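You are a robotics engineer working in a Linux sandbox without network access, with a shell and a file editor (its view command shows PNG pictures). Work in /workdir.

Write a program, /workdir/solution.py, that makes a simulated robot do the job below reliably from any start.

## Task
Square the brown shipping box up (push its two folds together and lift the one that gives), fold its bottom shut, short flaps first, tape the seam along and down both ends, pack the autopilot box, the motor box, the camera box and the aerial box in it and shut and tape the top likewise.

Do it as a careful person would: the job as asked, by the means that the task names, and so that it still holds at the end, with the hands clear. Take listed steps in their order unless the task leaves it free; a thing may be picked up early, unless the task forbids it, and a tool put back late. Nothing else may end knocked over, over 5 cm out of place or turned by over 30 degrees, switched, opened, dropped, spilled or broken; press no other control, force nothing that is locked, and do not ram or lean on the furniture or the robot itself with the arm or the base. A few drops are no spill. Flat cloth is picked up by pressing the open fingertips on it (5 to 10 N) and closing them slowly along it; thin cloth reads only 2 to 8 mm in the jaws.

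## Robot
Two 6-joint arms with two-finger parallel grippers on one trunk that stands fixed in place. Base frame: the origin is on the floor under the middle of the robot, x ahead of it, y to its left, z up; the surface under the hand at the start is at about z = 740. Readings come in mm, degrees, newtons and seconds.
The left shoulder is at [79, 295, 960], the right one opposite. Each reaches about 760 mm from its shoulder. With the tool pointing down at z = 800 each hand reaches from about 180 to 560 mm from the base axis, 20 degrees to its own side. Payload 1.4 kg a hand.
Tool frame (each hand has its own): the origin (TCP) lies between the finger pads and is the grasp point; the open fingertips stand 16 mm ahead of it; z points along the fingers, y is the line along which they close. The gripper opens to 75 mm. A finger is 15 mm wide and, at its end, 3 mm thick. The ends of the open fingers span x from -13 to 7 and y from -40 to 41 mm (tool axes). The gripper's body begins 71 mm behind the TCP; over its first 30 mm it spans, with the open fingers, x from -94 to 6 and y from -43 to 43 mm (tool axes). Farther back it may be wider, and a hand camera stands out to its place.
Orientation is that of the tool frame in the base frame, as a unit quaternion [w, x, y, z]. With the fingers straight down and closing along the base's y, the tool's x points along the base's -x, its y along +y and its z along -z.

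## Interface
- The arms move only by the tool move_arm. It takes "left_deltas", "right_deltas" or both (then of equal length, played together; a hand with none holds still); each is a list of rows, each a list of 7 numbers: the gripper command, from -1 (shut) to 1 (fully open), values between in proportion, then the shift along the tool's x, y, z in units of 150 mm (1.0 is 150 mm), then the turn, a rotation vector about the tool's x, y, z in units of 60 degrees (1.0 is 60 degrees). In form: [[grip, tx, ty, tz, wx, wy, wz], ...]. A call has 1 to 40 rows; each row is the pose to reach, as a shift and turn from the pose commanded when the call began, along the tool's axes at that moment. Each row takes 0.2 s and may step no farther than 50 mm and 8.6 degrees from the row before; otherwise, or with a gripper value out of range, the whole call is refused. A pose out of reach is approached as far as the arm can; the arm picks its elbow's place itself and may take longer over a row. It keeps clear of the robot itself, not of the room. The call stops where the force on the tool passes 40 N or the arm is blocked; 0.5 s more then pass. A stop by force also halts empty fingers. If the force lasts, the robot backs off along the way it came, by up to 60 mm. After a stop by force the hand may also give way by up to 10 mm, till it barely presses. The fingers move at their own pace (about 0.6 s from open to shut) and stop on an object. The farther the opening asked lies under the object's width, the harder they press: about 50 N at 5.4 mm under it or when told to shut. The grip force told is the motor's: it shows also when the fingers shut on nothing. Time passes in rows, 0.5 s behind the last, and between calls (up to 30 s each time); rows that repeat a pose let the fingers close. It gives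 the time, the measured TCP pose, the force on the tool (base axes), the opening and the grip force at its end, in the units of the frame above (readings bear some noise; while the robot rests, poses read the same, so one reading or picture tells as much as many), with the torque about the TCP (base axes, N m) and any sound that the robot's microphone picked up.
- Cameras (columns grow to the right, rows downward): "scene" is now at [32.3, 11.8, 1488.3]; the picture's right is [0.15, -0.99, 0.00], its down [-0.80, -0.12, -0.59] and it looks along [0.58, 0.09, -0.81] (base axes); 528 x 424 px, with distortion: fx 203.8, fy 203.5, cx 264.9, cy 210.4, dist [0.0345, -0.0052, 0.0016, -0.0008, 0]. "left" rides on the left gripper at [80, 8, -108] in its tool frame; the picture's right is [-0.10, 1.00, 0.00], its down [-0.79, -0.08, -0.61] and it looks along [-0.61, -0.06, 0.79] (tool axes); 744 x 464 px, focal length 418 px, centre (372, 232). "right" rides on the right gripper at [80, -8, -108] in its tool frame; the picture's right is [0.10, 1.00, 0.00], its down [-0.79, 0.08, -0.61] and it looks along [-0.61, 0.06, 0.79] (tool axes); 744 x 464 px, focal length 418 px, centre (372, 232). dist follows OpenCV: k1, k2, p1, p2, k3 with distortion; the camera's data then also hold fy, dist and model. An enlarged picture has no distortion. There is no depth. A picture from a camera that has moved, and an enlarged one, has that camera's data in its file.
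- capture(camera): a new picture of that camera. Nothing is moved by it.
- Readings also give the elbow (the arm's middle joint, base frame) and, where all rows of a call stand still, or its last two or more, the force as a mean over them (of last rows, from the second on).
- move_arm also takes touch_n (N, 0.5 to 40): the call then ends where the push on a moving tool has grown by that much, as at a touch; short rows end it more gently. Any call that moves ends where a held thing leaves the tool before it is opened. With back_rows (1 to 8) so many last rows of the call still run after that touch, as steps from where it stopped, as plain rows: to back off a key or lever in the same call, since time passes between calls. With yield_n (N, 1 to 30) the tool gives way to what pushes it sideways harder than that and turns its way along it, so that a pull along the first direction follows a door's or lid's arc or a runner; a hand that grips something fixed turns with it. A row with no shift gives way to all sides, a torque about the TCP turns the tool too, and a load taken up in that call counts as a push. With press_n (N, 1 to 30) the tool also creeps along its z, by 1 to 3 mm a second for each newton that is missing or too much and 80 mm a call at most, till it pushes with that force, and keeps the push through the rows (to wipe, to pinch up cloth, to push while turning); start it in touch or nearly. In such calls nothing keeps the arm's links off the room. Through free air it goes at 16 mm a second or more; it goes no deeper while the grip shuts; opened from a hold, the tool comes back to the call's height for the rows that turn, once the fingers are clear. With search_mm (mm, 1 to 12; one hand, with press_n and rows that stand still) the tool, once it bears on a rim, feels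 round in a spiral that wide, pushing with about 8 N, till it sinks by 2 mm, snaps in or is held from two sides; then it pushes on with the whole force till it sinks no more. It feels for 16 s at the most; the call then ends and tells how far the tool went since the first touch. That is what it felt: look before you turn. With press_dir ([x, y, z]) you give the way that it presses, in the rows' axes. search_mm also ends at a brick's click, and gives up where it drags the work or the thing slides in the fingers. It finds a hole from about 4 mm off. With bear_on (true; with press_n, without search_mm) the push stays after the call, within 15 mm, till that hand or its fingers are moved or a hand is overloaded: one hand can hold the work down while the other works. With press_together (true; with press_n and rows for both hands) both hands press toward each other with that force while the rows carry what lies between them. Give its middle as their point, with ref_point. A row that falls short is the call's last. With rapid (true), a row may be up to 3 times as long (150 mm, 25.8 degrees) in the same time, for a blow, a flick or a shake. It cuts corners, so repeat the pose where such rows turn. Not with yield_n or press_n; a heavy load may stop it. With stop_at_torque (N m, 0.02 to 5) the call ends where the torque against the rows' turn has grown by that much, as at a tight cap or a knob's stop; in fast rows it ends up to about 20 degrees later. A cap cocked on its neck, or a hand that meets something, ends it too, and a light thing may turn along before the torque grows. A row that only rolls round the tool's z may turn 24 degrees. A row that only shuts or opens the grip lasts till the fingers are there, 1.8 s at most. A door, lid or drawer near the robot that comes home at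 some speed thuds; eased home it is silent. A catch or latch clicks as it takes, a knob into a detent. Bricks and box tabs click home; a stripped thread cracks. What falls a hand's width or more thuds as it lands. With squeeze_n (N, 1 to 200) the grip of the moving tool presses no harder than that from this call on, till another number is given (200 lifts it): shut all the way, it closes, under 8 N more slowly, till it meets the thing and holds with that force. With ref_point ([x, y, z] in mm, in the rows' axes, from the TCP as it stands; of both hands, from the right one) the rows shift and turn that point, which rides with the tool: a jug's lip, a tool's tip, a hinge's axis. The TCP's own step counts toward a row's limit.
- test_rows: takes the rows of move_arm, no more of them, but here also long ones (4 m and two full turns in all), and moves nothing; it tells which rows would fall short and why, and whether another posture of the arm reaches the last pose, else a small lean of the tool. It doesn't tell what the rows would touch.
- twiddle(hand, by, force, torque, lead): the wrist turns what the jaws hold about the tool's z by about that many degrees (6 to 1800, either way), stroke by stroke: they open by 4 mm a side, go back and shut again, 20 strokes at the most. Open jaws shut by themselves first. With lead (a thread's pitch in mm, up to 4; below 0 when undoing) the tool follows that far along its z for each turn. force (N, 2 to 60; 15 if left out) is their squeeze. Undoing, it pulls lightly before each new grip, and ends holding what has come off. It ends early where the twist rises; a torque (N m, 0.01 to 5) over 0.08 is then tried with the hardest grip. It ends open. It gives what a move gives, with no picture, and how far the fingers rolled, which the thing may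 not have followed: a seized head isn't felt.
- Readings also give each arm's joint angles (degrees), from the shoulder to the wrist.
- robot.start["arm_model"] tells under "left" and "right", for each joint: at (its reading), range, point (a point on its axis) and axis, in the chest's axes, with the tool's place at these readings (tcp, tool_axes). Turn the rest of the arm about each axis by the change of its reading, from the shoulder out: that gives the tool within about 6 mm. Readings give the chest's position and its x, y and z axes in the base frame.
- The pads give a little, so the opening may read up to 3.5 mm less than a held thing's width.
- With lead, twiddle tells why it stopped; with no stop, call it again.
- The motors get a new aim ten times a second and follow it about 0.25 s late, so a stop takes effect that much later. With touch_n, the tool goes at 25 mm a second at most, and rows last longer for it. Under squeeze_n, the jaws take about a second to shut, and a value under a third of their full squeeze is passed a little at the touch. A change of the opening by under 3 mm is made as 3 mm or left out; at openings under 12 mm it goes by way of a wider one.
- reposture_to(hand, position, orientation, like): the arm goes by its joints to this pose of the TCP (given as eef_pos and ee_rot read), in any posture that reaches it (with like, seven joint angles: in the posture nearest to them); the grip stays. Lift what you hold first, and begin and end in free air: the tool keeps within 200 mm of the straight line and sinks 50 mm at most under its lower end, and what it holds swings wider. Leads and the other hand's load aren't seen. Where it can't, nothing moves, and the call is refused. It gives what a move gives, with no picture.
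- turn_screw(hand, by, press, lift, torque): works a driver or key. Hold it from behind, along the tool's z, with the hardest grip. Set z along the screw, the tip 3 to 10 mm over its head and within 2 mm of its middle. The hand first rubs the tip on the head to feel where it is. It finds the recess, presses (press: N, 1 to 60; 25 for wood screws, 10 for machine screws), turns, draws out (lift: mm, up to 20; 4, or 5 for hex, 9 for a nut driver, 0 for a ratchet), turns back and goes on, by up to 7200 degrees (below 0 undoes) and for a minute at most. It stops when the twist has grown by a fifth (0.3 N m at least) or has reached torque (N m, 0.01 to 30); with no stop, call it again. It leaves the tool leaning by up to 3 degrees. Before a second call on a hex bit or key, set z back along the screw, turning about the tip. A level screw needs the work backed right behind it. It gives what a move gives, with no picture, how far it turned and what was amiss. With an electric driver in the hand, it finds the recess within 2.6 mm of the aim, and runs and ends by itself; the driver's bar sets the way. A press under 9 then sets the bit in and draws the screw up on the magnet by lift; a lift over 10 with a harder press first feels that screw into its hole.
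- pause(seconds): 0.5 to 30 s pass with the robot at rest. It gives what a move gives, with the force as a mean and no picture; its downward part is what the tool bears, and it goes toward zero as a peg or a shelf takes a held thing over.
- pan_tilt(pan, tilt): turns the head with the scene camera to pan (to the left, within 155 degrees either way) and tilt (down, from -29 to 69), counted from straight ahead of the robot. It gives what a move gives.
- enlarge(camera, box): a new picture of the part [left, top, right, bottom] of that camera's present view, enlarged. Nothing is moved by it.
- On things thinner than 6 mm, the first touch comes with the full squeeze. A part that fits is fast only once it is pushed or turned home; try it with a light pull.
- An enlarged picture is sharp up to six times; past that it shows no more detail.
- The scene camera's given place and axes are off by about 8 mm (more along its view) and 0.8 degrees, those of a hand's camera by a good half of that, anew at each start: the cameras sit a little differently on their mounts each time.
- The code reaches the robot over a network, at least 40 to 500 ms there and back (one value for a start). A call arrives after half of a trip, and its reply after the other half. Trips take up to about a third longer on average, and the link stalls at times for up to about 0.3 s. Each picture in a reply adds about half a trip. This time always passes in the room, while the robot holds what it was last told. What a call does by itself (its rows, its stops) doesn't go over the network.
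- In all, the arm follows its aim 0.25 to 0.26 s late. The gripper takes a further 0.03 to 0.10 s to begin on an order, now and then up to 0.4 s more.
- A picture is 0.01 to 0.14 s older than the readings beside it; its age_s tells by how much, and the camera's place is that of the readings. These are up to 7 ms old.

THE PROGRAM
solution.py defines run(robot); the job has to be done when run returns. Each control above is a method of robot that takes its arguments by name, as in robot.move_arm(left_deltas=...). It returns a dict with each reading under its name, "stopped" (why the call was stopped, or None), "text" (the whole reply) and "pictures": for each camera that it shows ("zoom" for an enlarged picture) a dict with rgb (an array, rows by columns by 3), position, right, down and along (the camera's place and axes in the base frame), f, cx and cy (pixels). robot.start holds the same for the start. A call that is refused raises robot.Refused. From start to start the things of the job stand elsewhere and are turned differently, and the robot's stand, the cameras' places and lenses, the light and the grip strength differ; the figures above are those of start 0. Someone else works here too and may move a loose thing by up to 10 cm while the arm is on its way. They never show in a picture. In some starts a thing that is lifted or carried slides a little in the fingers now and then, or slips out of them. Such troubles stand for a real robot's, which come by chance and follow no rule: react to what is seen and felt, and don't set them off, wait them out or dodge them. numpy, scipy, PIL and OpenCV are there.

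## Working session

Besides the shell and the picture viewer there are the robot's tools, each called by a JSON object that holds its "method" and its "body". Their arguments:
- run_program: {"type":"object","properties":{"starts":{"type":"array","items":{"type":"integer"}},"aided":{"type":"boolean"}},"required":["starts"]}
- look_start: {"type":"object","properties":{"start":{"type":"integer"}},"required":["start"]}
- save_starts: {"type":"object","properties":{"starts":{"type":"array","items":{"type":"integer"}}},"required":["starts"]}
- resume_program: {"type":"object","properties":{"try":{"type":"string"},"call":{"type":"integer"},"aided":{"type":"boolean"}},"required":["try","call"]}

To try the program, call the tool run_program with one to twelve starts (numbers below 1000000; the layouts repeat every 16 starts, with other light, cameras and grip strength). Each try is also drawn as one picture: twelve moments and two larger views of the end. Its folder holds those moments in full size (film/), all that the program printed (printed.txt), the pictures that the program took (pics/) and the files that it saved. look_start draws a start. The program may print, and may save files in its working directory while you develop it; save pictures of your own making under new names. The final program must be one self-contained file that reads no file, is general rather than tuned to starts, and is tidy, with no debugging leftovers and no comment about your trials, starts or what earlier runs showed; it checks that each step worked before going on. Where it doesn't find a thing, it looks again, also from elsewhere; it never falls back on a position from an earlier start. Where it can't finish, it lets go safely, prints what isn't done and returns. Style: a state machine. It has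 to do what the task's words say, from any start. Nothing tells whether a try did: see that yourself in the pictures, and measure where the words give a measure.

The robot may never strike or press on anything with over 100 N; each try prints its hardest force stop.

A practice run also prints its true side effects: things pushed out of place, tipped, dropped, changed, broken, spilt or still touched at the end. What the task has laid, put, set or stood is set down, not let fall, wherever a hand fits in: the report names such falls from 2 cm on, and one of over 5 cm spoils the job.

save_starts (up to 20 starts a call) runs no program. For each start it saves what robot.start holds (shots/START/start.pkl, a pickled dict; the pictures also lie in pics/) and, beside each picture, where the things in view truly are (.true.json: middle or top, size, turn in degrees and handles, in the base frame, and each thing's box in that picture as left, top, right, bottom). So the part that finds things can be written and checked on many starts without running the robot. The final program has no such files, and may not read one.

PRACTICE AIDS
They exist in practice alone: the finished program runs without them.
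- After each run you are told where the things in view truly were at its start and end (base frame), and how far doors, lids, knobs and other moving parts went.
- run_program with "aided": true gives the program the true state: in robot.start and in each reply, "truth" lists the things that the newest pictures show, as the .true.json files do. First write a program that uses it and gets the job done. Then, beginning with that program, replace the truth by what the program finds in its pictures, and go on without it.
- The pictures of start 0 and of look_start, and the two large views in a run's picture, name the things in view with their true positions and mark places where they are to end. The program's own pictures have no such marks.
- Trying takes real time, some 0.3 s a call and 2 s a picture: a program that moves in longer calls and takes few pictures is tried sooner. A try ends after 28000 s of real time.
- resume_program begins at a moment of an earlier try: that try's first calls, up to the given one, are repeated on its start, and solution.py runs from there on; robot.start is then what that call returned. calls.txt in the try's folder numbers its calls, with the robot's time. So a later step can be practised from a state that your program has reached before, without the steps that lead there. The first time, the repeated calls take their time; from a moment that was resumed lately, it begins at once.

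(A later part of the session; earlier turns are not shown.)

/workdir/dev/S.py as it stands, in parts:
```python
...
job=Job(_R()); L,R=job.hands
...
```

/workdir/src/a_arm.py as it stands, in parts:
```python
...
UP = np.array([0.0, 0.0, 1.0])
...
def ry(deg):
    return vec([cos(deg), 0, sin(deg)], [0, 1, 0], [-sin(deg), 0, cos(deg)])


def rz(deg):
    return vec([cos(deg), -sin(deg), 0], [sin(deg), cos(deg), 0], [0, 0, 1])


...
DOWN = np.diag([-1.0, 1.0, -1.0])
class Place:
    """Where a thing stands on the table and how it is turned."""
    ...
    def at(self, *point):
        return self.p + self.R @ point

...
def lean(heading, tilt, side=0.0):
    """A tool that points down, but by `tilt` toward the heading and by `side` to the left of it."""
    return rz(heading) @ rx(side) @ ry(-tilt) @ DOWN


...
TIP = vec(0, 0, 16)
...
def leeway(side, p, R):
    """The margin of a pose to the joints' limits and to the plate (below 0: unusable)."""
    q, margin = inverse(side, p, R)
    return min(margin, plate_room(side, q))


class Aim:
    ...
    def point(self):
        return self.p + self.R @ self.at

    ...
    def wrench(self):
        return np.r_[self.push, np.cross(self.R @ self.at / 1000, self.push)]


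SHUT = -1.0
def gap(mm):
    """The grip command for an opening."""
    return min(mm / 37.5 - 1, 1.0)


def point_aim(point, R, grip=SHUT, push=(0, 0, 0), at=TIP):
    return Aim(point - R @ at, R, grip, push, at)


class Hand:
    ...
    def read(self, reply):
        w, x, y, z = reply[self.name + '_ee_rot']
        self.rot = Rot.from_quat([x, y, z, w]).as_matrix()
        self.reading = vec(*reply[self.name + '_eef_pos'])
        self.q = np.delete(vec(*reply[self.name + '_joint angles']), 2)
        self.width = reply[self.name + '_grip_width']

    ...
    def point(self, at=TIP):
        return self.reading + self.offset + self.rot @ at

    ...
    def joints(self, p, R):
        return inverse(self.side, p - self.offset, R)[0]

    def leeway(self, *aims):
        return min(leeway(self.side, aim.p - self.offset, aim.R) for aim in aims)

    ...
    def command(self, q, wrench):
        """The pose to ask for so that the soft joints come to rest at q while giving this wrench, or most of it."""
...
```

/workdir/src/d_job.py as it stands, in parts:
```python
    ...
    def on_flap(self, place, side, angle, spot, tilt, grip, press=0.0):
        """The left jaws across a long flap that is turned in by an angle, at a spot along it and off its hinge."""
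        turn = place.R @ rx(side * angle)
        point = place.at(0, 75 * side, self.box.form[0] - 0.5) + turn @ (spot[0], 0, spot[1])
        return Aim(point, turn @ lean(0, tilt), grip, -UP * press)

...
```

```bash
cd /workdir; cat dev/z_dev.py dev/build.sh dev/lg.py dev/ed.py dev/S.py dev/P.py dev/st.py dev/mont.py; python3 dev/lay.py
```

```text
# ================================================================ development only
import base64, pickle, re, sys, traceback, zlib
np.set_printoptions(precision=1, suppress=True, linewidth=200)
_LOG, _ST = open('log.txt', 'w'), open('state.txt', 'w')
DEV = dict(n=0, t=0.0, truth={}, reply=None)


def log(*a):
    s = ' '.join(str(x) for x in a)
    print(re.sub(r'-0\b(?!\.\d)', '0', re.sub(r' +', ' ', s.replace('. ', ' ').replace('.]', ']'))).replace('[ ', '['), file=_LOG, flush=True)


class Counted:
    def __init__(self, robot):
        self._r, self.start, self.Refused = robot, robot.start, robot.Refused

    def __getattr__(self, name):
        def call(**k):
            out = getattr(self._r, name)(**k)
            DEV['n'] += 1; DEV['t'] = out.get('clock', DEV['t']); DEV['reply'] = out
            odd = [l for l in out.get('text', '').splitlines() if re.search('short|reach|clear of|limit|slid|gave way|backed', l) and not out.get('stopped')]
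            if odd: log('   TEXT #%d' % DEV['n'], ' | '.join(odd)[:260])
            if 'truth' in out:
                DEV['truth'] = {t['name'].replace('brown shipping box', 'B').replace(' flap', '').replace(' bottom', '_b').replace(' top', '_t'): t for t in out['truth']}
            return out
        return call


def freeze(o):
    if isinstance(o, np.ndarray): return ('nd', o.tolist(), str(o.dtype))
    if isinstance(o, np.generic): return o.item()
    if isinstance(o, (Place, Aim, Thing, Grasp)): return ('obj', type(o).__name__, freeze(vars(o)))
    if isinstance(o, Stretch): return ('fn', next(k for k, v in globals().items() if v is o))
    if callable(o): return ('fn', o.__name__)
    if isinstance(o, dict): return {k: freeze(v) for k, v in o.items()}
    if isinstance(o, list): return [freeze(v) for v in o]
    if isinstance(o, tuple): return ('tu', [freeze(v) for v in o])
    return o


def thaw(o):
    if isinstance(o, dict): return {k: thaw(v) for k, v in o.items()}
    if isinstance(o, list): return [thaw(v) for v in o]
    if isinstance(o, tuple):
        if o[0] == 'nd': return np.array(o[1], o[2])
        if o[0] == 'fn': return globals()[o[1]]
        if o[0] == 'tu': return tuple(thaw(v) for v in o[1])
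        x = object.__new__(globals()[o[1]]); vars(x).update(thaw(o[2])); return x
    return o


def dump(job, state):
    d = dict(job={k: v for k, v in vars(job).items() if k not in ('rig', 'left', 'right', 'hands', 'eye', 'held', 'visits') and not callable(v)},
             held=job.held and job.held.name, hands=[vars(h) for h in job.hands], eye={k: getattr(job.eye, k) for k in ('shift', 'twist', 'tints')})
    print(DEV['n'], state, base64.b64encode(zlib.compress(pickle.dumps(freeze(d), 2))).decode(), file=_ST, flush=True)


def angles():
    return ' '.join('%s=%.0f' % (n[2:].replace(' wall', 'W'), t['now']) for n, t in sorted(DEV['truth'].items()) if abs(t.get('now', 0)) > 2.5 and n not in ('B back wall', 'B right wall'))


def true_place(thing):
    T = DEV['truth']
    if thing.name == 'shipping box':
        if thing.shape is carton:
            t = T.get('B inside'); b = T.get('B')
            if t: return Place(*t['top'][:2], t['yaw'])
            return None
        t = T.get('B')
    else:
        t = T.get(next((k for k in T if 'tape gun' in k), '') if thing.name == 'tape gun' else thing.name + ' box')
    return t and Place(*t['centre'][:2], t['yaw'])


def instrument(job):
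    rig = job.rig
    go, glance, find, cal, tipf = rig.go, job.glance, View.find, job.eye.calibrate, View.fingertip

    def go2(*legs, **k):
        ok = go(*legs, **k)
        fr = [f for f in traceback.extract_stack()[:-1] if f.name not in ('do', 'travel', 'go2', 'approach')][-1]
        used = [h for h in job.hands if any(h in getattr(l, 'aims', l) for l in legs)]
        r = DEV['reply']
        if fr.name == 'press_roller':
            st = sys._getframe(1).f_locals['stretch']; e = job.right.error() @ job.box.place.R
            log('     roll #%d' % DEV['n'], 's%.0f' % job.progress(st), 'e', np.round(e), 'd%.0f' % job.drift, 'F', np.round(np.array(r['right_contact_force']) @ job.box.place.R), rig.heard.replace('heard: ', '!'), sys._getframe(3).f_code.co_name if sys._getframe(2).f_code.co_name != 'roll' else '') if rig.heard or sys._getframe(2).f_code.co_name != 'roll' or abs(e @ st.inward) > 3 else 0
        elif fr.name not in ('settle', 'park', 'stand_aside') or not ok or rig.heard: log('    .%s:%d #%d t%.0f' % (fr.name, fr.lineno, DEV['n'], DEV['t']), *('%s%s e%s r%.0f F%s w%.0f' % (h.name[0].upper(), np.round(h.point(h.aim.at)), np.round(h.error()), np.degrees(Rot.from_matrix(h.rot.T @ h.aim.R).magnitude()), np.round(r[h.name + '_contact_force']), h.width) for h in used),
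            rig.heard.replace('heard: ', '!'), '' if ok else 'STOP ' + str(rig.stopped)[:200])
        return ok

    def snap(tag='', cams=()):
        job.eye.look(np.concatenate(job.box.solids()), 90)
        r = DEV['reply']
        log('   snap #%d' % DEV['n'], tag, angles(), {k: DEV['truth']['B'].get(k) for k in ('centre', 'yaw', 'tilt')} if 'B' in DEV['truth'] else '', *('q%s T%s' % (np.round(h.q), r[h.name + '_torque']) for h in job.hands if h.name + '_torque' in r))
        for c in cams: rig.robot.capture(camera=c)
    globals()['snap'] = snap

    def find2(self, thing, seeds, loose=()):
        out = find(self, thing, seeds, loose)
        DEV['fit'] = out; DEV['agree'] = DEV.get('agree', []) + [round(float(out[0]), 2)]
        return out

    def glance2(thing, *a, **k):
        DEV['agree'] = []
        ok = glance(thing, *a, **k)
        p, t = thing.place, true_place(thing)
        err = 'err(%.0f %.0f %.0f)' % (p.x - t.x, p.y - t.y, wrap(p.yaw - t.yaw, min(thing.period, 180))) if t else ''
        log('  see #%d' % DEV['n'], thing.name.split()[0], 'ok' if ok else 'NO', DEV['agree'], '(%.0f %.0f %.0f)' % (p.x, p.y, p.yaw), np.round(thing.form) if thing is job.box else '', err, angles() if thing is job.box else '')
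        return ok

    def confirm2(thing, hand=job.left):
        DEV['agree'] = []; was = thing.place
        try: return confirm(thing)
        finally:
            p, t = DEV['fit'][1], true_place(thing)
            log('  hand #%d' % DEV['n'], thing.name.split()[0], DEV['agree'], 'vs scene (%.0f %.0f %.0f)' % (p.x - was.x, p.y - was.y, wrap(p.yaw - was.yaw, 180)), t and 'err(%.0f %.0f %.0f)' % (p.x - t.x, p.y - t.y, wrap(p.yaw - t.yaw, 180)), 'dz', np.round(DEV['fit'][2][3:]))
    confirm, job.sight = job.sight, confirm2

    def cal2(s):
        cal(s)
        e = job.eye
        res = [(v.pixels(v.origin + (t + h.offset - v.origin - e.shift) @ e.twist) - px) / v.scale(t) for v, h, t, px in s]
        log('  cal', len(s), 'shift', e.shift, 'twist', np.degrees(Rot.from_matrix(e.twist).as_rotvec()), 'off', *(h.offset for h in job.hands), 'res', np.round(np.ravel(res)))

    def tip2(self, hand):
        px = tipf(self, hand)
        log('    tip #%d' % DEV['n'], hand.name, px, None if px is None else (px - self.pixels(hand.point())) / self.scale(hand.point()))
        return px

    rig.go, job.glance, View.find, job.eye.calibrate, View.fingertip = go2, glance2, find2, cal2, tip2

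    def staged(name, fn):
        def state():
            if name in STOP_AT and DEV.setdefault('seen', {}).get(name, 0) >= STOP_AT[name]:
                dump(job, name); log('== stop before', name, '#%d t%.0f' % (DEV['n'], DEV['t'])); return None
            DEV.setdefault('seen', {})[name] = DEV.get('seen', {}).get(name, 0) + 1
            dump(job, name); log('== %s #%d t%.0f' % (name, DEV['n'], DEV['t']))
            try:
                return fn()
            except Exception as e:
                log('!! %s' % type(e).__name__, str(e)[:250], [(f.name, f.lineno) for f in traceback.extract_tb(e.__traceback__)][1:])
                if DEV.setdefault('tr', []).append(1) or len(DEV['tr']) > STOP_AT.get('!', 99): return None
                raise
        return state
    for name in STATES:
        if hasattr(job, name): setattr(job, name, staged(name, getattr(job, name)))


STATES = 'calibrate survey clear drag square check_square overbend stand check_stand short_flaps ready_gun swivel long_flaps hold tape tape_seam tape_end turn turn_over check_over pack stow_gun finish let_go'.split()


def run(robot):
    job = Job(Counted(robot)); state = 'calibrate'
    if robot.start.get('clock', 0) > 1:
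        R = [(r, thaw(pickle.loads(zlib.decompress(base64.b64decode(r[2]))))) for r in RESUME]
        r, d = min(R, key=lambda r: sum(np.linalg.norm(v['reading'] - h.reading) for h, v in zip(job.hands, r[1]['hands'])))
        DEV['n'], state = int(r[0]), r[1]
        vars(job).update(d['job']); vars(job.eye).update(d['eye'])
        job.held = next((t for t in job.loose + [job.gun, job.box] if t.name == d['held']), None)
        for h, v in zip(job.hands, d['hands']): vars(h).update(v); h.bulk = np.reshape(h.bulk, (-1, 4))
        job.eye.turn(*HEAD)
        if not isinstance(job.taping, dict): job.taping = {'bottom': job.taping, 'top': Place(450, -115, -36)}
        for k, v in vars(Job(robot)).items(): vars(job).setdefault(k, v)
    instrument(job)
    job.run(state)
    log('== end #%d t%.0f' % (DEV['n'], DEV['t']))
#!/bin/bash
# build.sh final | build.sh "{'stand':0}" [TRY:CALL[:STATE] ...]
cd /workdir
cat src/*.py > solution.py
if [ "$1" != final ]; then
  echo "STOP_AT = ${1:-{\}}" >> solution.py; shift
  echo "RESUME = []" >> solution.py
  for a in "$@"; do IFS=: read t c s <<< "$a"; l=($(grep "^$c " runs/$t/state.txt | tail -1)); [ -z "${l[2]}" ] && echo NO STATE $a
    echo "RESUME += [('${l[0]}', '${s:-${l[1]}}', '${l[2]}')]" >> solution.py; done
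  cat dev/z_dev.py >> solution.py
fi
python3 -m py_compile solution.py
# lg.py RUN FROM TO : log lines between calls, compact
import sys,re
L=open('/workdir/runs/%s/log.txt'%sys.argv[1]).read().splitlines(); a,b=int(sys.argv[2]),int(sys.argv[3]); n=0
for l in L:
    m=re.search(r'#(\d+)',l); n=int(m[1]) if m else n
    if a<=n<=b and not l.startswith(' .withdraw') and not l.startswith(' .relax'):
        l=re.sub(r'np.float64|dict_values','',l); l=re.sub(r'(\.\d\d)\d+',r'\1',l); l=re.sub(r' t\d+','',l); l=re.sub(r'; the commanded pose.*','',l); l=re.sub(r':\d+ #',' #',l); l=l.replace(' w0 ',' ').replace("'centre': ",'').replace('.0,',',')
        print(l[:170].rstrip())
A,B,C,D,M,Z='src/a_arm.py','src/b_eye.py','src/c_job.py','src/d_job.py','src/e_main.py','dev/z_dev.py'
import os; os.chdir('/workdir')
def sub(f,a,b):
    s=open(f).read(); assert s.count(a)==1,(f,s.count(a),a); open(f,'w').write(s.replace(a,b))
def fn(f,name,new):
    """replace a method by new text"""
    import re
    s=open(f).read(); m=re.search(r'^( *)(@staticmethod\n *)?def %s\(.*\n'%name,s,re.M); assert m,name
    ind=len(m.group(1)); e=re.search(r'\n+(?= {0,%d}\S)|\Z'%ind,s[m.end():])
    open(f,'w').write(s[:m.start()]+new.strip('\n')+s[m.end()+e.start():])
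import glob,pickle,json
exec(''.join(open(f).read() for f in sorted(glob.glob('/workdir/src/*.py'))))
np.set_printoptions(precision=0,suppress=True,linewidth=200)
class _R:
    start=pickle.load(open('/workdir/shots/3/start.pkl','rb'))
job=Job(_R()); L,R=job.hands
def lw(h,a): return '%s%s%.0f'%(h.name[0],h.joints(a.p,a.R),h.leeway(a))
exec(open('/workdir/dev/S.py').read())
from PIL import Image
np.set_printoptions(precision=1)
def pic(f):
    d=json.load(open(f[:-4]+'.json')); d['rgb']=np.array(Image.open(f).convert('RGB')); return d
def draw(v,d,solids,out='/workdir/mont.png'):
    im=d['rgb'].copy()
    for s in solids: cv2.polylines(im,[cv2.convexHull(np.int32(v.pixels(s)))],True,(255,0,255),1)
    Image.fromarray(im).save(out)
# st.py TRY [CALL]: job state
import sys,pickle,zlib,base64
L=[l.split() for l in open('/workdir/runs/%s/state.txt'%sys.argv[1])]
def P(p): return p and '(%.0f %.0f %.0f)'%(p[2]['x'],p[2]['y'],p[2]['yaw'])
for l in [x for x in L if len(sys.argv)<3 or x[0]==sys.argv[2]]:
    d=pickle.loads(zlib.decompress(base64.b64decode(l[2])))['job']
    print(l[0],l[1],'box',P(d['box'][2]['place']),*[(k,P(d[k])) for k in ('station','packing','gun_home')])
import cv2,glob,numpy as np,sys
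# usage: mont.py cols width out files...
cols=int(sys.argv[1]); W=int(sys.argv[2]); fs=sys.argv[3:]
ims=[cv2.imread(f) for f in fs]
ims=[cv2.resize(i,(W,int(i.shape[0]*W/i.shape[1])),interpolation=cv2.INTER_AREA if W<i.shape[1] else cv2.INTER_CUBIC) for i in ims]
H=max(i.shape[0] for i in ims)
T=[]
for f,i in zip(fs,ims):
    c=np.zeros((H,W,3),np.uint8); c[:i.shape[0]]=i
    cv2.putText(c,f.split('/')[-1][:-4],(3,14),0,0.45,(0,0,255),1); T.append(c)
while len(T)%cols: T.append(np.zeros_like(T[0]))
cv2.imwrite('/workdir/mont.png',np.vstack([np.hstack(T[i:i+cols]) for i in range(0,len(T),cols)]))
0 bro(480,-45,-90) aut(521,154,-159) mot(712,251,121) cam(673,111,44) aer(602,276,-121) f203 [32, 12, 1488]
1 aut(307,15,-75) mot(243,-93,-96) cam(407,35,126) aer(556,53,-120) red(420,-653,-20) f272 [18, -30, 1479]
2 bro(433,-257,-90) aut(479,141,-3) mot(324,155,19) cam(385,-77,33) aer(539,46,-146) f266 [21, -14, 1478]
3 bro(433,-64,-90) aut(334,151,113) mot(576,230,79) cam(478,144,5) aer(615,132,-86) f196 [24, -4, 1479]
4 bro(406,-73,-60) aut(319,166,80) mot(428,309,86) cam(341,288,-178) aer(480,168,-115) f259 [22, 10, 1477]
5 bro(365,-161,-78) aut(351,182,-93) mot(647,125,15) cam(528,95,-65) aer(477,302,-38) f262 [35, -10, 1491]
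6 bro(279,-163,-76) aut(461,-108,83) mot(404,94,108) cam(302,110,57) aer(573,82,-11) red(417,-525,-4) lea(699,-212,-78) f204 [16, -22, 1475]
7 bro(517,-102,-82) aut(574,237,15) mot(379,159,-34) cam(491,109,153) aer(611,132,28) f225 [27, 10, 1482]
8 bro(432,-5,-74) aut(319,204,-103) mot(700,182,86) cam(434,303,-150) aer(536,270,127) f236 [28, 9, 1484]
9 bro(439,-217,-60) aut(618,56,27) mot(471,-26,-90) cam(331,7,-120) aer(367,169,8) red(575,-629,-2) lea(759,-245,-84) f218 [25, -29, 1485]
10 aut(303,138,-158) mot(379,233,-9) cam(422,124,-176) aer(539,126,7) red(414,-470,-10) f198 [25, 8, 1480]
11 bro(420,-237,-101) aut(427,19,-172) mot(641,4,-121) cam(499,112,165) aer(611,157,-99) f251 [37, -18, 1496]
12 bro(460,26,-81) aut(297,362,94) mot(429,304,-36) cam(603,285,-61) aer(256,121,-14) f198 [21, 24, 1480]
13 bro(546,-91,-114) aut(555,270,-180) mot(742,173,-57) cam(522,129,-35) aer(414,181,-175) f248 [29, -4, 1484]
14 bro(536,-253,-109) aut(379,40,-156) mot(500,53,118) cam(338,-90,-161) aer(565,204,-149) f247 [25, -3, 1479]
15 bro(523,-105,-96) aut(482,142,-44) mot(442,344,-57) cam(638,44,52) aer(656,183,163) f271 [31, 14, 1488]Traceback (most recent call last):
  File "/workdir/dev/lay.py", line 7, in <module>
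    print(c, T['leaflet'])
             ~^^^^^^^^^^^
KeyError: 'leaflet'
```

```bash
cd /workdir; grep -n "==\|!!" runs/067_start13/log.txt | tail -32 | cut -c1-200
```

```text
110:== stand #111 t173
123:== check_stand #129 t202
127:== short_flaps #132 t205
137:!! Trouble a short flap was not creased [('short_flaps', 1387)]
138:== let_go #144 t225
142:== short_flaps #147 t229
152:!! Trouble a short flap was not creased [('short_flaps', 1387)]
153:== let_go #159 t252
157:== short_flaps #162 t256
164:!! Trouble the right hand is held up [('short_flaps', 1380), ('do', 374)]
165:== let_go #168 t270
169:== short_flaps #171 t274
179:!! Trouble a short flap was not creased [('short_flaps', 1387)]
180:== let_go #183 t297
184:== short_flaps #186 t302
194:== ready_gun #198 t325
208:== ready_gun #213 t351
211:== swivel #215 t354
219:== swivel #224 t371
222:== long_flaps #226 t376
237:== hold #246 t414
245:== tape #256 t428
272:== tape_seam #298 t509
287:== tape_end #357 t567
304:!! Trouble the left hand is held up [('tape_end', 1617), ('do', 374)]
305:== let_go #383 t602
311:!! Trouble the right hand is held up [('let_go', 1721), ('leave_gun', 1475), ('travel', 790), ('travel', 388), ('do', 374)]
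312:== let_go #390 t620
318:!! Trouble the right hand is held up [('let_go', 1721), ('leave_gun', 1475), ('travel', 790), ('travel', 388), ('do', 374)]
319:== hold #395 t626
321:!! Trouble the right hand is held up [('hold', 1421), ('find_box', 856), ('stand_aside', 798), ('withdraw', 793), ('travel', 790), ('travel', 388), ('do', 374)]
322:== end #396 t629
```

```bash
cd /workdir; python3 dev/lg.py 067_start13 183 400; ls runs/067_start13 runs/067_start13/film; ls runs/067_start13/pics | tail -20
```

```text
 .short_flaps #183 L[447 74 1005] e[0 2 4] r1 F[4 -1 1] R[448 -140 998] e[0 -1 -2] r0 F[-1 0 -2]
!! Trouble a short flap was not creased [('short_flaps', 1387)]
== let_go #183
 .draw_back #185 L[437 111 1050] e[-1 0 -2] r1 F[0 -1 -1]
 .draw_back #186 R[441 -176 1047] e[1 0 1] r0 F[-2 1 -2]
== short_flaps #186
 see #188 shipping ok [0.87] (445 -35 270) [177 90 0 0] err(3 -2 -1) front_b=11 front_t=8 leftW=88 left_b=84 right_b=99
 .short_flaps #189 L[438 125 972] e[0 2 -3] r1 F[-3 0 -1] R[439 -194 973] e[-2 -1 -2] r1 F[-2 0 0]
 see #190 shipping ok [0.87] (444 -34 270) [177 90 0 0] err(2 -1 -1) front_b=11 front_t=8 leftW=88 left_b=84 right_b=99
 .short_flaps #191 L[440 90 970] e[1 -2 -1] r0 F[-2 0 0] R[438 -161 971] e[-3 0 0] r0 F[2 0 0]
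 .short_flaps #195 L[456 44 887] e[17 1 24] r4 F[3 -1 10] R[449 -119 866] e[9 -6 3] r2 F[1 1 3]
 depths [(30.13), (52.69)]
 snap #197 front_b=31 leftW=88 left_b=126 right_b=163 {[345, -36, 862.0], 'yaw': -88, 'tilt': 88}
 .short_flaps #198 L[439 74 1004] e[0 4 4] r0 F[-1 -1 -2] R[443 -142 999] e[2 -2 -1] r0 F[1 0 -1]
== ready_gun #198
 see #200 tape ok [0.91] (613 -457 35)
 see #202 tape ok [0.91] (613 -457 35)
 .take_gun #203 R[562 -511 804] e[-1 1 0] r0 F[-3 0 2] w60
 see #204 tape ok [0.91] (612 -457 35) err(1 -5 3)
 .take_gun #205 R[592 -491 760] e[-1 1 4] r0 F[-6 4 2] w60
 .take_gun #208 R[594 -492 756] e[0 -1 -1] r0 F[-3 1 0] w22
 .take_gun #209 R[595 -492 798] e[2 -1 1] r1 F[5 -3 -5] w22
 .leave_gun #210 R[464 -472 797] e[-2 0 1] r0 F[5 -4 -6] w22
 .leave_gun #211 R[467 -474 761] e[1 -2 4] r1 F[-3 2 -2] w22
 .leave_gun #212 R[440 -507 813] e[-1 -1 0] r1 F[1 -1 -1] w60
== ready_gun #213
 see #215 tape ok [0.88] (470 -435 60)
== swivel #215
 see #217 shipping ok [0.87] (437 -37 270) [177 90 0 0] err(4 -2 -1) front_b=12 front_t=8 leftW=88 left_b=85 right_b=99
 .slide #218 L[362 -19 1014] e[0 -1 -2] r0 F[0 0 0] w50
 see #219 shipping ok [0.86] (435 -37 269) [177 90 0 0] err(2 -2 -2) front_b=12 front_t=8 leftW=88 left_b=85 right_b=99
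 .slide #220 L[362 -19 959] e[0 -1 -1] r0 F[4 -1 2] w50
 .slide #221 L[390 -98 956] e[-3 4 -4] r1 F[-1 3 0] w2
 .slide #224 L[396 -105 1020] e[3 -2 5] r1 F[-3 4 -3] w46
== swivel #224
 see #226 shipping ok [0.89] (445 -50 -33) [177 90 0 0] err(3 3 -1) front_b=8 front_t=8 leftW=89 left_b=80 right_b=99
== long_flaps #226
 .long_flaps #227 L[296 -46 974] e[-3 0 0] r0 F[-1 0 2] w48
 see #228 shipping ok [0.89] (446 -50 -32) [177 90 0 0] err(4 3 0) front_b=8 front_t=8 leftW=89 left_b=80 right_b=99
 .long_flaps #229 L[328 -63 958] e[-1 3 -4] r0 F[-1 1 0] w48
 .long_flaps #232 L[331 -67 964] e[1 -2 2] r0 F[-1 -1 0] w2
 .long_flaps #233 L[358 -23 916] e[4 5 -13] r3 F[1 -1 8] w2
 snap #235 front_b=75 front_t=15 leftW=92 left_b=88 right_b=99 {[399, -120, 864.0], 'yaw': -33, 'tilt': 89}
 .long_flaps #236 L[323 -13 964] e[4 1 5] r1 F[2 -1 -2] w18
 .long_flaps #237 L[380 84 972] e[1 4 0] r0 F[1 -3 1] w48
 see #238 shipping ok [0.88] (441 -41 -33) [177 90 42 0] err(-3 8 -1) front_b=40 front_t=8 leftW=92 left_b=84 right_b=99
 .long_flaps #239 L[410 63 961] e[0 2 -4] r1 F[-3 1 1] w48
 .long_flaps #242 L[412 60 966] e[2 0 2] r0 F[-1 0 1] w2
 .long_flaps #243 L[384 14 924] e[-2 -7 -6] r2 F[1 -1 9] w2
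 snap #245 back_b=73 back_t=3 front_b=34 front_t=7 leftW=89 left_b=88 right_b=99 {[396, -109, 868.0], 'yaw': -31, 'tilt': 90}
 .long_flaps #246 L[358 47 959] e[-1 -3 2] r1 F[2 -2 -1] w19
== hold #246
 see #248 shipping ok [0.89] (434 -42 -31) [177 90 42 42] err(0 2 0) back_b=41 front_b=34 front_t=7 leftW=89 left_b=86 right_b=99
 .hold #249 L[384 -13 1007] e[-2 1 -2] r0 F[-3 4 -2] w74
 see #250 shipping ok [0.85] (432 -43 -33) [177 90 42 42] err(-2 1 -2) back_b=41 front_b=34 front_t=7 leftW=89 left_b=86 right_b=99
 .hold #251 L[384 -14 969] e[-2 -1 -4] r0 F[-2 3 -1] w74
 .hold #255 L[373 -3 912] e[-13 10 -10] r4 F[-2 0 19] w45
 see #256 shipping ok [0.87] (430 -44 -32) [177 90 90 90] err(-1 3 -1) back_b=90 front_b=90 front_t=10 leftW=90 left_b=90 right_b=99
== tape #256
 see #258 tape ok [0.88] (470 -435 59) err(0 -6 2)
 .take_gun #259 R[454 -493 812] e[-3 -3 0] r0 F[-4 3 1] w60
 see #260 tape ok [0.88] (469 -435 59) err(-1 -6 2)
 .take_gun #263 R[464 -477 756] e[0 3 2] r0 F[0 -1 1] w60
 .take_gun #266 R[465 -478 752] e[1 1 -1] r0 F[0 1 2] w22
 .take_gun #267 R[471 -480 795] e[7 0 2] r1 F[4 -3 -4] w22
 .tape #268 R[498 -132 1169] e[1 -1 9] r2 F[-1 -1 -3] w22
 .land #269 R[481 -135 961] e[7 0 9] r2 F[3 -1 -2] w22
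 roll #272 s-2 e [2 3 3] d0 F [3 2 7] land
 .tape #273 R[558 -123 946] e[-1 1 -2] r1 F[-6 0 -8] w22
 .land #274 R[548 -123 863] e[-7 -2 -10] r1 F[7 0 -3] w22
 roll #277 s9 e [-9 6 9] d0 F [13 2 -3] land
 .land #278 R[565 -120 887] e[10 1 15] r2 F[-7 0 -6] w22
 roll #281 s-5 e [-2 3 -5] d0 F [10 2 -4] land
 roll #282 s-5 e [0 2 -5] d9 F [11 2 -3] seek
 roll #283 s-4 e [0 1 -4] d-9 F [8 0 -5] seek
 roll #284 s-4 e [-1 2 -7] d18 F [8 -1 -6] seek
 roll #285 s-2 e [-1 1 -5] d-18 F [12 1 -3] seek
 roll #286 s2 e [0 2 -5] d0 F [12 2 -4] seek
 roll #287 s-4 e [-1 1 -7] d28 F [12 3 -3] seek
 roll #288 s0 e [0 2 -3] d-28 F [9 0 -4] seek
 roll #289 s4 e [0 2 -7] d9 F [11 1 -5] !rip seek
 roll #291 s12 e [0 0 -9] d9 F [9 0 -7] !rip
 roll #297 s39 e [-1 0 -12] d9 F [9 -1 -6] !rip
 .tape #298 R[549 -109 947] e[0 -2 -5] r1 F[-6 -1 -8] w22
== tape_seam #298
 .land #299 R[517 -88 944] e[-5 2 -9] r1 F[1 0 -5] w22
 roll #302 s-3 e [3 1 5] d9 F [2 3 5] !rip land
 roll #308 s18 e [12 -2 0] d9 F [3 2 4] !rip
 roll #312 s37 e [13 -2 0] d9 F [4 3 6] !rip
 roll #316 s58 e [12 -2 0] d9 F [4 3 5] !rip
 roll #320 s80 e [10 -2 0] d9 F [3 2 6] !rip
 .tape_seam #321 L[348 168 1002] e[-2 1 6] r0 F[1 -1 0]
 roll #328 s102 e [0 -3 -2] d18 F [1 1 5] !rip seek
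 roll #332 s114 e [8 -2 1] d18 F [2 3 6] !rip
 roll #336 s137 e [5 -6 0] d18 F [1 1 5] !rip
 roll #344 s161 e [-3 2 0] d27 F [1 1 5] !rip seek
 roll #349 s174 e [9 -4 0] d27 F [0 1 6] !rip
 roll #352 s191 e [7 -8 0] d27 F [0 0 6] !rip
== tape_end #357
 .tape_end #358 R[321 55 949] e[1 0 4] r0 F[0 -1 -4] w22
 .tape_end #359 L[457 -27 963] e[-2 -1 0] r0 F[-4 4 -2]
 .tape_end #360 L[453 -24 914] e[-5 3 -5] r1 F[1 -1 14]
 TEXT #361 right hand out of reach, approached as far as the arm can: row 3 (row 3: the arm would meet the robot's body; short by 4.0 mm and 0.0 degrees)
 .land #361 R[321 54 913] e[3 -3 4] r1 F[0 0 -2] w22
 TEXT #362 right hand out of reach, approached as far as the arm can: row 1 (row 1: the arm would meet the robot's body; short by 3.0 mm and 0.0 degrees)
 roll #364 s-7 e [14 -8 7] d27 F [-10 3 -5] !rip land
 .land #365 R[322 53 914] e[3 -4 5] r1 F[0 -5 -4] w22
 roll #368 s-2 e [2 0 2] d27 F [-10 2 -6] land
 roll #375 s15 e [1 2 1] d36 F [-12 2 -5] seek
 roll #376 s13 e [0 1 4] d18 F [-9 1 -2] !rip seek
 roll #380 s28 e [0 5 8] d18 F [-11 2 -4] !rip
 .tape_end #381 R[337 47 887] e[4 9 9] r2 F[-5 3 -6] w22
 .tape_end #382 R[338 48 889] e[6 11 11] r1 F[-4 5 -6] w22 !snap
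 TEXT #383 right hand out of reach, approached as far as the arm can: row 4 (row 4: the arm would meet the other arm; short by 15.0 mm and 1.0 degrees)
 .tape_end #383 L[458 -26 914] e[0 0 -50] r1 F[-1 1 14] R[311 59 918] e[2 8 -45] r4 F[0 2 -5] w22
!! Trouble the left hand is held up [('tape_end', 1617), ('do', 374)]
== let_go #383
 .draw_back #385 L[452 -6 915] e[2 -6 -56] r1 F[0 -3 8]
 .draw_back #386 R[222 129 1042] e[12 -7 -33] r3 F[0 -5 -5] w22
 .leave_gun #390 R[474 -476 752] e[10 3 -41] r1 F[-6 4 3] w22
!! Trouble the right hand is held up [('let_go', 1721), ('leave_gun', 1475), ('travel', 790), ('travel', 388), ('do', 374)]
== let_go #390
 .draw_back #392 L[290 408 1062] e[-1 0 1] r0 F[-2 -1 -2]
 .draw_back #393 R[497 -472 752] e[23 4 -30] r6 F[6 -3 1] w22
 .leave_gun #395 R[483 -475 753] e[19 5 -41] r4 F[7 -4 -1] w22
!! Trouble the right hand is held up [('let_go', 1721), ('leave_gun', 1475), ('travel', 790), ('travel', 388), ('do', 374)]
== hold #395
!! Trouble the right hand is held up [('hold', 1421), ('find_box', 856), ('stand_aside', 798), ('withdraw', 793), ('travel', 790), ('travel', 388), ('do', 374)]
== end #396
runs/067_start13:
calls.txt
film
film.png
log.txt
pics
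printed.txt
solution.py
state.txt

runs/067_start13/film:
00_0s.png
01_22s.png
02_59s.png
03_83s.png
04_108s.png
05_139s.png
06_199s.png
07_252s.png
08_318s.png
09_396s.png
10_546s.png
11_629s.png
264_zoom.json
264_zoom.png
266_zoom.json
266_zoom.png
273_zoom.json
273_zoom.png
277_zoom.json
277_zoom.png
284_zoom.json
284_zoom.png
288_zoom.json
288_zoom.png
290_zoom.json
290_zoom.png
296_zoom.json
296_zoom.png
298_zoom.json
298_zoom.png
300_zoom.json
300_zoom.png
```

```bash
cd /workdir; sed -n '380,386p' runs/067_start13/calls.txt | cut -c1-700; cat runs/067_start13/printed.txt | head -30 | cut -c1-300; grep -h TEXT runs/067*/log.txt runs/066*/log.txt| cut -c1-220 | sed 's/#[0-9]*//; s/[0-9.]\+/N/g' | sort | uniq -c
```

```text
380 598.0 s move_arm
381 599.2 s move_arm
382 600.0 s move_arm
383 601.5 s move_arm
384 602.9 s move_arm
385 604.3 s move_arm
386 605.3 s move_arm
short_flaps: a short flap was not creased
short_flaps: a short flap was not creased
short_flaps: the right hand is held up
short_flaps: a short flap was not creased
tape_end: the left hand is held up
hold: the right hand is held up
      1  TEXT  right hand out of reach, approached as far as the arm can: row N (row N: the arm would meet the other arm; short by N mm and N degrees)
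      2  TEXT  right hand out of reach, approached as far as the arm can: row N (row N: the arm would meet the robot's body; short by N mm and N degrees)
```

View /workdir/runs/067_start13/film.png

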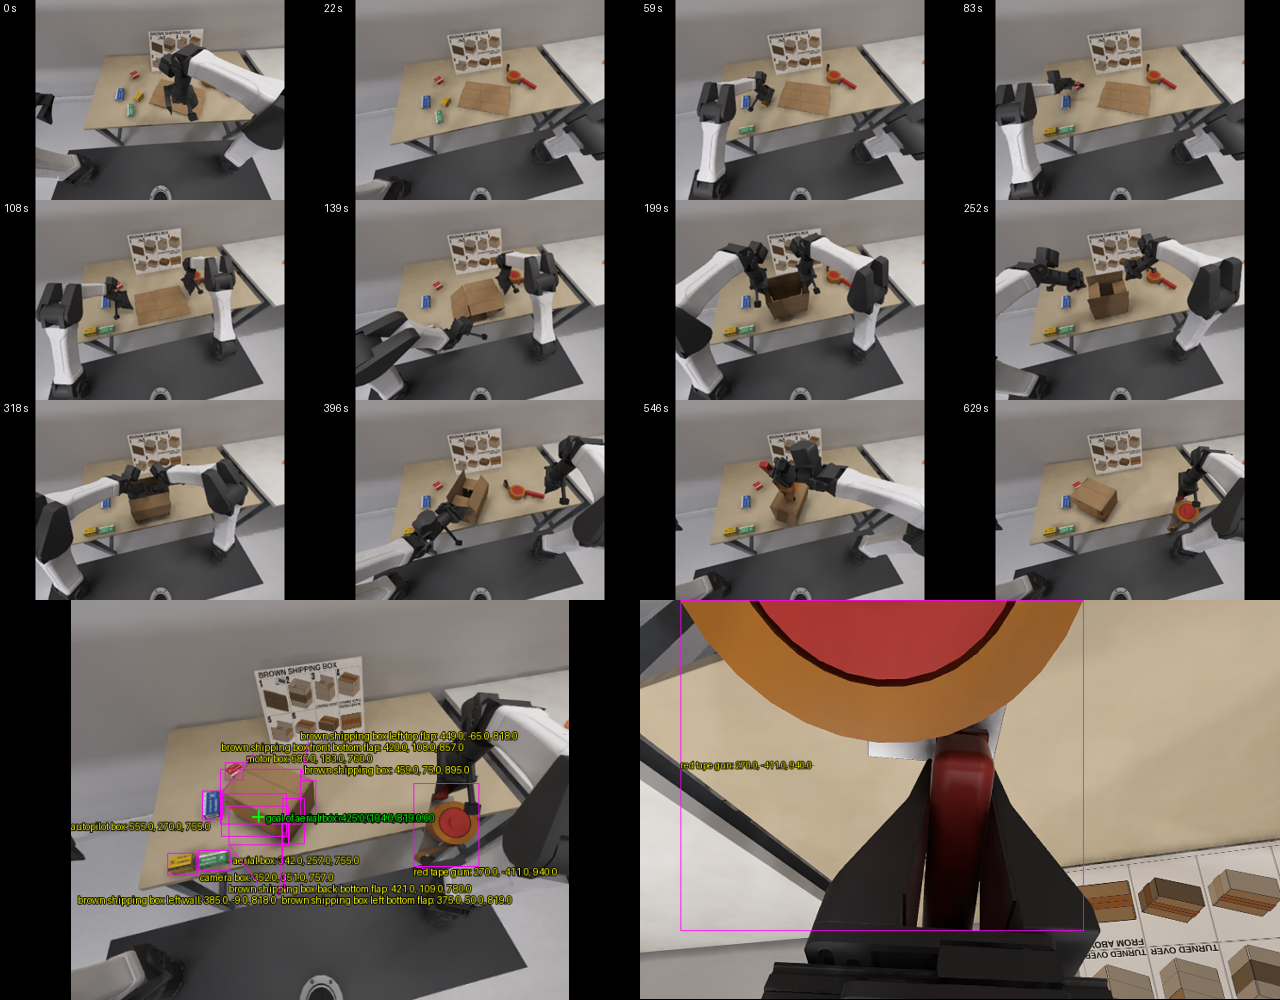

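```bash
cd /workdir; grep -h "STOP" runs/06[4-7]*/log.txt | cut -c1-330; python3 - <<'E'
exec(open('/workdir/dev/S.py').read())
place=Place(458,-50,-90); tool = lean(place.yaw + 65, 42) @ rz(-90)
for f in (5,8,11):
    a=point_aim(place.at(0,-88,0),tool,SHUT,-UP*f); q=L.joints(a.p,a.R); p,Rr=L.command(q,a.wrench()); print(f,q,np.linalg.norm(p-a.p),p-a.p,np.degrees(Rot.from_matrix(a.R.T@Rr).magnitude()),L.joints(p,Rr)-q, L.leeway(a))
E
```

```text
 .long_flaps:1345 #181 t332 L[358 -58 965] e[0 0 0] r0 F[-1 0 1] w3 STOP stopped in row 10 (left hand): the arm was blocked; the commanded pose is now the measured one
 .drag:1116 #93 t135 L[459 -78 752] e[0 0 0] r0 F[-1 1 1] w0 R[450 -319 754] e[0 0 0] r0 F[-2 0 1] w0 STOP stopped in row 16 (left hand): the force on the tool passed its limit at 40 N (the readings are from after the stop); the commanded pose is now the measured one
 .withdraw:793 #270 t448 L[243 472 987] e[0 0 0] r0 F[2 1 0] w0 R[204 -505 986] e[0 0 0] r0 F[2 -2 2] w0 !thud, thud STOP stopped in row 5 (left hand): the held thing left the tool; the commanded pose is now the measured one
 .overbend:1214 #103 t172 L[388 -33 749] e[0 0 0] r0 F[-1 0 0] w0 STOP stopped in row 3 (left hand): the arm was blocked; the commanded pose is now the measured one
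 .overbend:1214 #116 t193 L[425 -29 748] e[0 0 0] r0 F[0 -1 -1] w0 STOP stopped in row 3 (left hand): the arm was blocked; the commanded pose is now the measured one
 .overbend:1214 #129 t214 L[461 -35 748] e[0 0 0] r0 F[0 0 0] w0 STOP stopped in row 3 (left hand): the arm was blocked; the commanded pose is now the measured one
 .overbend:1214 #113 t182 L[386 -39 740] e[0 0 0] r0 F[0 0 0] w0 STOP stopped in row 3 (left hand): the arm was blocked; the commanded pose is now the measured one
 .overbend:1214 #128 t203 L[419 -36 740] e[0 0 0] r0 F[0 0 1] w0 STOP stopped in row 3 (left hand): the arm was blocked (hand on something outside); the commanded pose is now the measured one
 .overbend:1214 #163 t263 L[489 -40 741] e[0 0 0] r0 F[0 0 0] w0 STOP stopped in row 3 (left hand): the arm was blocked (hand on something outside); the commanded pose is now the measured one
 .overbend:1214 #178 t284 L[526 -52 741] e[0 0 0] r0 F[1 -1 -1] w0 STOP stopped in row 3 (left hand): the arm was blocked; the commanded pose is now the measured one
5 [ 50.  40. 130. -29. 106. 109.] 43.20265150682216 [-21.  23. -30.] 7.923316158138907 [ 0.  2.  1.  5. -0. -1.] 8.999697802322643
8 [ 50.  40. 130. -29. 106. 109.] 68.85879530739277 [-34.  38. -46.] 12.67548790461688 [ 0.  3.  2.  8. -0. -1.] 8.999697802322643
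11 [ 50.  40. 130. -29. 106. 109.] 94.26191673605719 [-48.  54. -61.] 17.42618744338486 [ 0.  4.  2. 11. -1. -2.] 8.999697802322643
```

```bash
cd /workdir; grep -n "blocked" runs/*/log.txt | grep -v "^runs/067" | cut -c1-260 | tail -12; python3 - <<'E'
exec(open('/workdir/dev/S.py').read())
def rep(n,h,a):
    q=h.joints(a.p,a.R); p,Rr=h.command(q,a.wrench()); print(n,q,'d%.0f'%np.linalg.norm(p-a.p),p-a.p,'rot%.0f'%np.degrees(Rot.from_matrix(a.R.T@Rr).magnitude()),h.joints(p,Rr)-q, 'tipd %.0f'%np.linalg.norm(p+Rr@TIP-a.point()))
place=Place(458,-50,-90); tool = lean(place.yaw + 65, 42) @ rz(-90)
rep('pin',L,point_aim(place.at(0,-88,0),tool,SHUT,-UP*11))
pl=Place(445,-50,-33)
rep('hold',L,point_aim(pl.at(-56, 0, 177 + 4.5), lean(pl.yaw, 40), gap(46), -UP * 18))
rep('endpin',L,point_aim(pl.at(15, 30, 178), lean(pl.yaw - 42, 34), SHUT, pl.R @ (-3,0,-15)))
rep('sqL',L,point_aim(place.at(-113,0,0), place.R @ ry(-33) @ rz(90) @ DOWN, SHUT, place.R @ (0.7*26,0,-6-0.3*26)))
rep('sqR',R,point_aim(place.at(263,0,16), place.R @ ry(-3) @ rz(90) @ DOWN, SHUT, place.R @ (-26,0,0)))
job.box.place=pl; job.box.form=(177,90,0,0)
for f in (8,12): rep('long',L,job.on_flap(pl,-1,74,(-104,51),72,SHUT,f)); rep('long2',L,job.on_flap(pl,1,74,(-104,51),80,SHUT,f))
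E
python3 dev/lg.py 067_start3 96 106;  python3 dev/lg.py 067_start9 106 116; grep -A9 "== overbend" runs/067_start13/log.txt | cut -c1-170
```

```text
runs/028_start0/log.txt:5:50 -3 14 dz [ 8.  -1.3] L [-6.9 14.2] R [363.9   7.5]  12:2.0(-6,14|362,9) 16:2.0(-5,15|360,9) 20:2.0(-5,15|358,10) 24:2.0(-4,17|367,9) stopped in row 2 (right hand): the arm was blocked (hand on something outside); the commanded pose
runs/028_start3/log.txt:7:20 -3 14 dz [-1.3  0.6] L [-13.5   0.4] R [358.8   8.4]  12:2.0(-13,0|357,11) 16:2.0(-12,0|356,11) 20:2.0(-11,0|355,12) 24:2.0(-10,0|353,12) 28:2.0(-17,2|361,13) stopped in row 3 (right hand): the arm was blocked (hand on something ou
runs/063_start3/log.txt:38: .tape_end:1484 #281 t488 L[471 -23 928] e[0 0 0] r0 F[1 0 1] w0 STOP stopped in row 9 (left hand): the arm was blocked (hand on something outside); the commanded pose is now the measured one
runs/063_start3/log.txt:39:!! Trouble a move was stopped: stopped in row 9 (left hand): the arm was blocked (hand on something outside); the commanded pose is now the measured one [('tape_end', 1484), ('do', 360)]
runs/066_start3/log.txt:150: .long_flaps:1345 #181 t332 L[358 -58 965] e[0 0 0] r0 F[-1 0 1] w3 STOP stopped in row 10 (left hand): the arm was blocked; the commanded pose is now the measured one
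runs/066_start3/log.txt:151:!! Trouble a move was stopped: stopped in row 10 (left hand): the arm was blocked; the commanded pose is now the measured one [('long_flaps', 1345), ('do', 366)]
pin [ 50.  40. 130. -29. 106. 109.] d94 [-48.  54. -61.] rot17 [ 0.  4.  2. 11. -1. -2.] tipd 99
hold [ 46.  16. 103.  22.  98.  10.] d120 [-64.  59. -82.] rot24 [ 0.  6.  5. 13. -1. -0.] tipd 126
endpin [ 34.  41.  62.  49.  69. -36.] d103 [-56.  46. -74.] rot21 [ 0.  6.  4. 11.  3.  1.] tipd 108
sqL [17. 56. 81. 31. 59. 20.] d57 [-22. -50. -16.] rot8 [ 5.  3.  1. -7. -6.  2.] tipd 59
sqR [-0. 49. 83. 48. 93. -0.] d126 [-11. 124.  14.] rot25 [  7.   0.   0.   0. -25.   6.] tipd 133
long [ 37.  22. 155. -82.  77.  74.] d72 [-18.  16. -68.] rot15 [-0.  2.  2. 11.  0. -2.] tipd 76
long2 [ 60.  26. 151. -84. 126. -72.] d52 [ -9.  13. -50.] rot12 [ 0.  2.  2.  9. -0.  2.] tipd 55
long [ 37.  22. 155. -82.  77.  74.] d86 [-23.  20. -80.] rot18 [ 0.  3.  2. 13.  0. -2.] tipd 90
long2 [ 60.  26. 151. -84. 126. -72.] d79 [-15.  23. -74.] rot17 [ 0.  3.  2. 13. -1.  3.] tipd 83
 see #97 shipping ok [0.92] (469 -23 271) [45 76] err(0 4 0)
== overbend #97
 .overbend #98 L[329 -27 791] e[0 -2 1] r0 F[-1 2 2] R[446 -271 836] e[-3 2 -1] r0 F[-3 -1 0]
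 see #99 shipping ok [0.93] (469 -23 271) [45 76] err(0 4 0) leftW=46
 .overbend #100 L[381 -24 757] e[-1 0 -1] r0 F[-2 1 3]
 .overbend #102 L[386 -30 743] e[4 -6 9] r2 F[-2 3 7]
 .overbend #103 L[388 -33 749] e[0 0 0] r0 F[-1 0 0] STOP stopped in row 3 (left hand): the arm was blocked
!! Trouble a move was stopped: stopped in row 3 (left hand): the arm was blocked
== let_go #103
 .draw_back #105 L[351 -14 791] e[-5 4 -9] r3 F[2 -1 -3]
 .draw_back #106 R[448 -271 900] e[-2 1 -1] r1 F[-2 0 -2]
== check_square #106
 see #107 shipping ok [0.94] (470 -37 268) [45 76] err(1 4 -1)
== overbend #107
 .overbend #108 L[329 -32 788] e[0 1 -2] r0 F[-2 2 2] R[435 -286 836] e[-1 1 -1] r1 F[-2 0 0]
 see #109 shipping ok [0.94] (470 -37 268) [45 76] err(1 4 -1) leftW=44
 .overbend #110 L[380 -32 756] e[-2 2 -2] r0 F[-3 2 1]
 .overbend #112 L[383 -36 737] e[1 -2 3] r0 F[-2 2 5]
 .overbend #113 L[386 -39 740] e[0 0 0] r0 F[0 0 0] STOP stopped in row 3 (left hand): the arm was blocked
!! Trouble a move was stopped: stopped in row 3 (left hand): the arm was blocked
== let_go #113
 .draw_back #115 L[352 -20 786] e[-4 2 -6] r2 F[1 -2 -3]
 .draw_back #116 R[433 -285 900] e[-3 1 -1] r1 F[1 0 -2]
== check_square #116
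== overbend #93 t133
 .overbend:1209 #94 t138 L[318 -25 791] e[1 -2 1] r0 F[-2 2 1] w0 R[443 -272 830] e[0 2 0] r0 F[-3 -1 0] w0 
 see #95 shipping ok [0.91] (457 -18 273) [42 76] err(-2 -2 0) leftW=41
 .overbend:1210 #96 t140 L[369 -18 756] e[0 3 -2] r0 F[-3 1 2] w0 
 .overbend:1212 #98 t142 L[370 -21 735] e[1 0 1] r1 F[-2 2 4] w0 
 .overbend:1214 #99 t143 L[369 -17 731] e[0 4 -3] r1 F[-2 3 15] w0 
 .overbend:1216 #100 t148 R[440 -33 838] e[8 1 11] r2 F[-2 -6 7] w0 
 snap #102 leftW=135 {'centre': [488.0, -24.0, 742.0], 'yaw': -95.0, 'tilt': 0}
 .overbend:1219 #103 t155 R[438 -176 867] e[-1 -2 -2] r1 F[4 1 0] w0 
 .overbend:1216 #104 t158 R[436 -36 833] e[3 -2 7] r1 F[-3 -7 7] w0 
```

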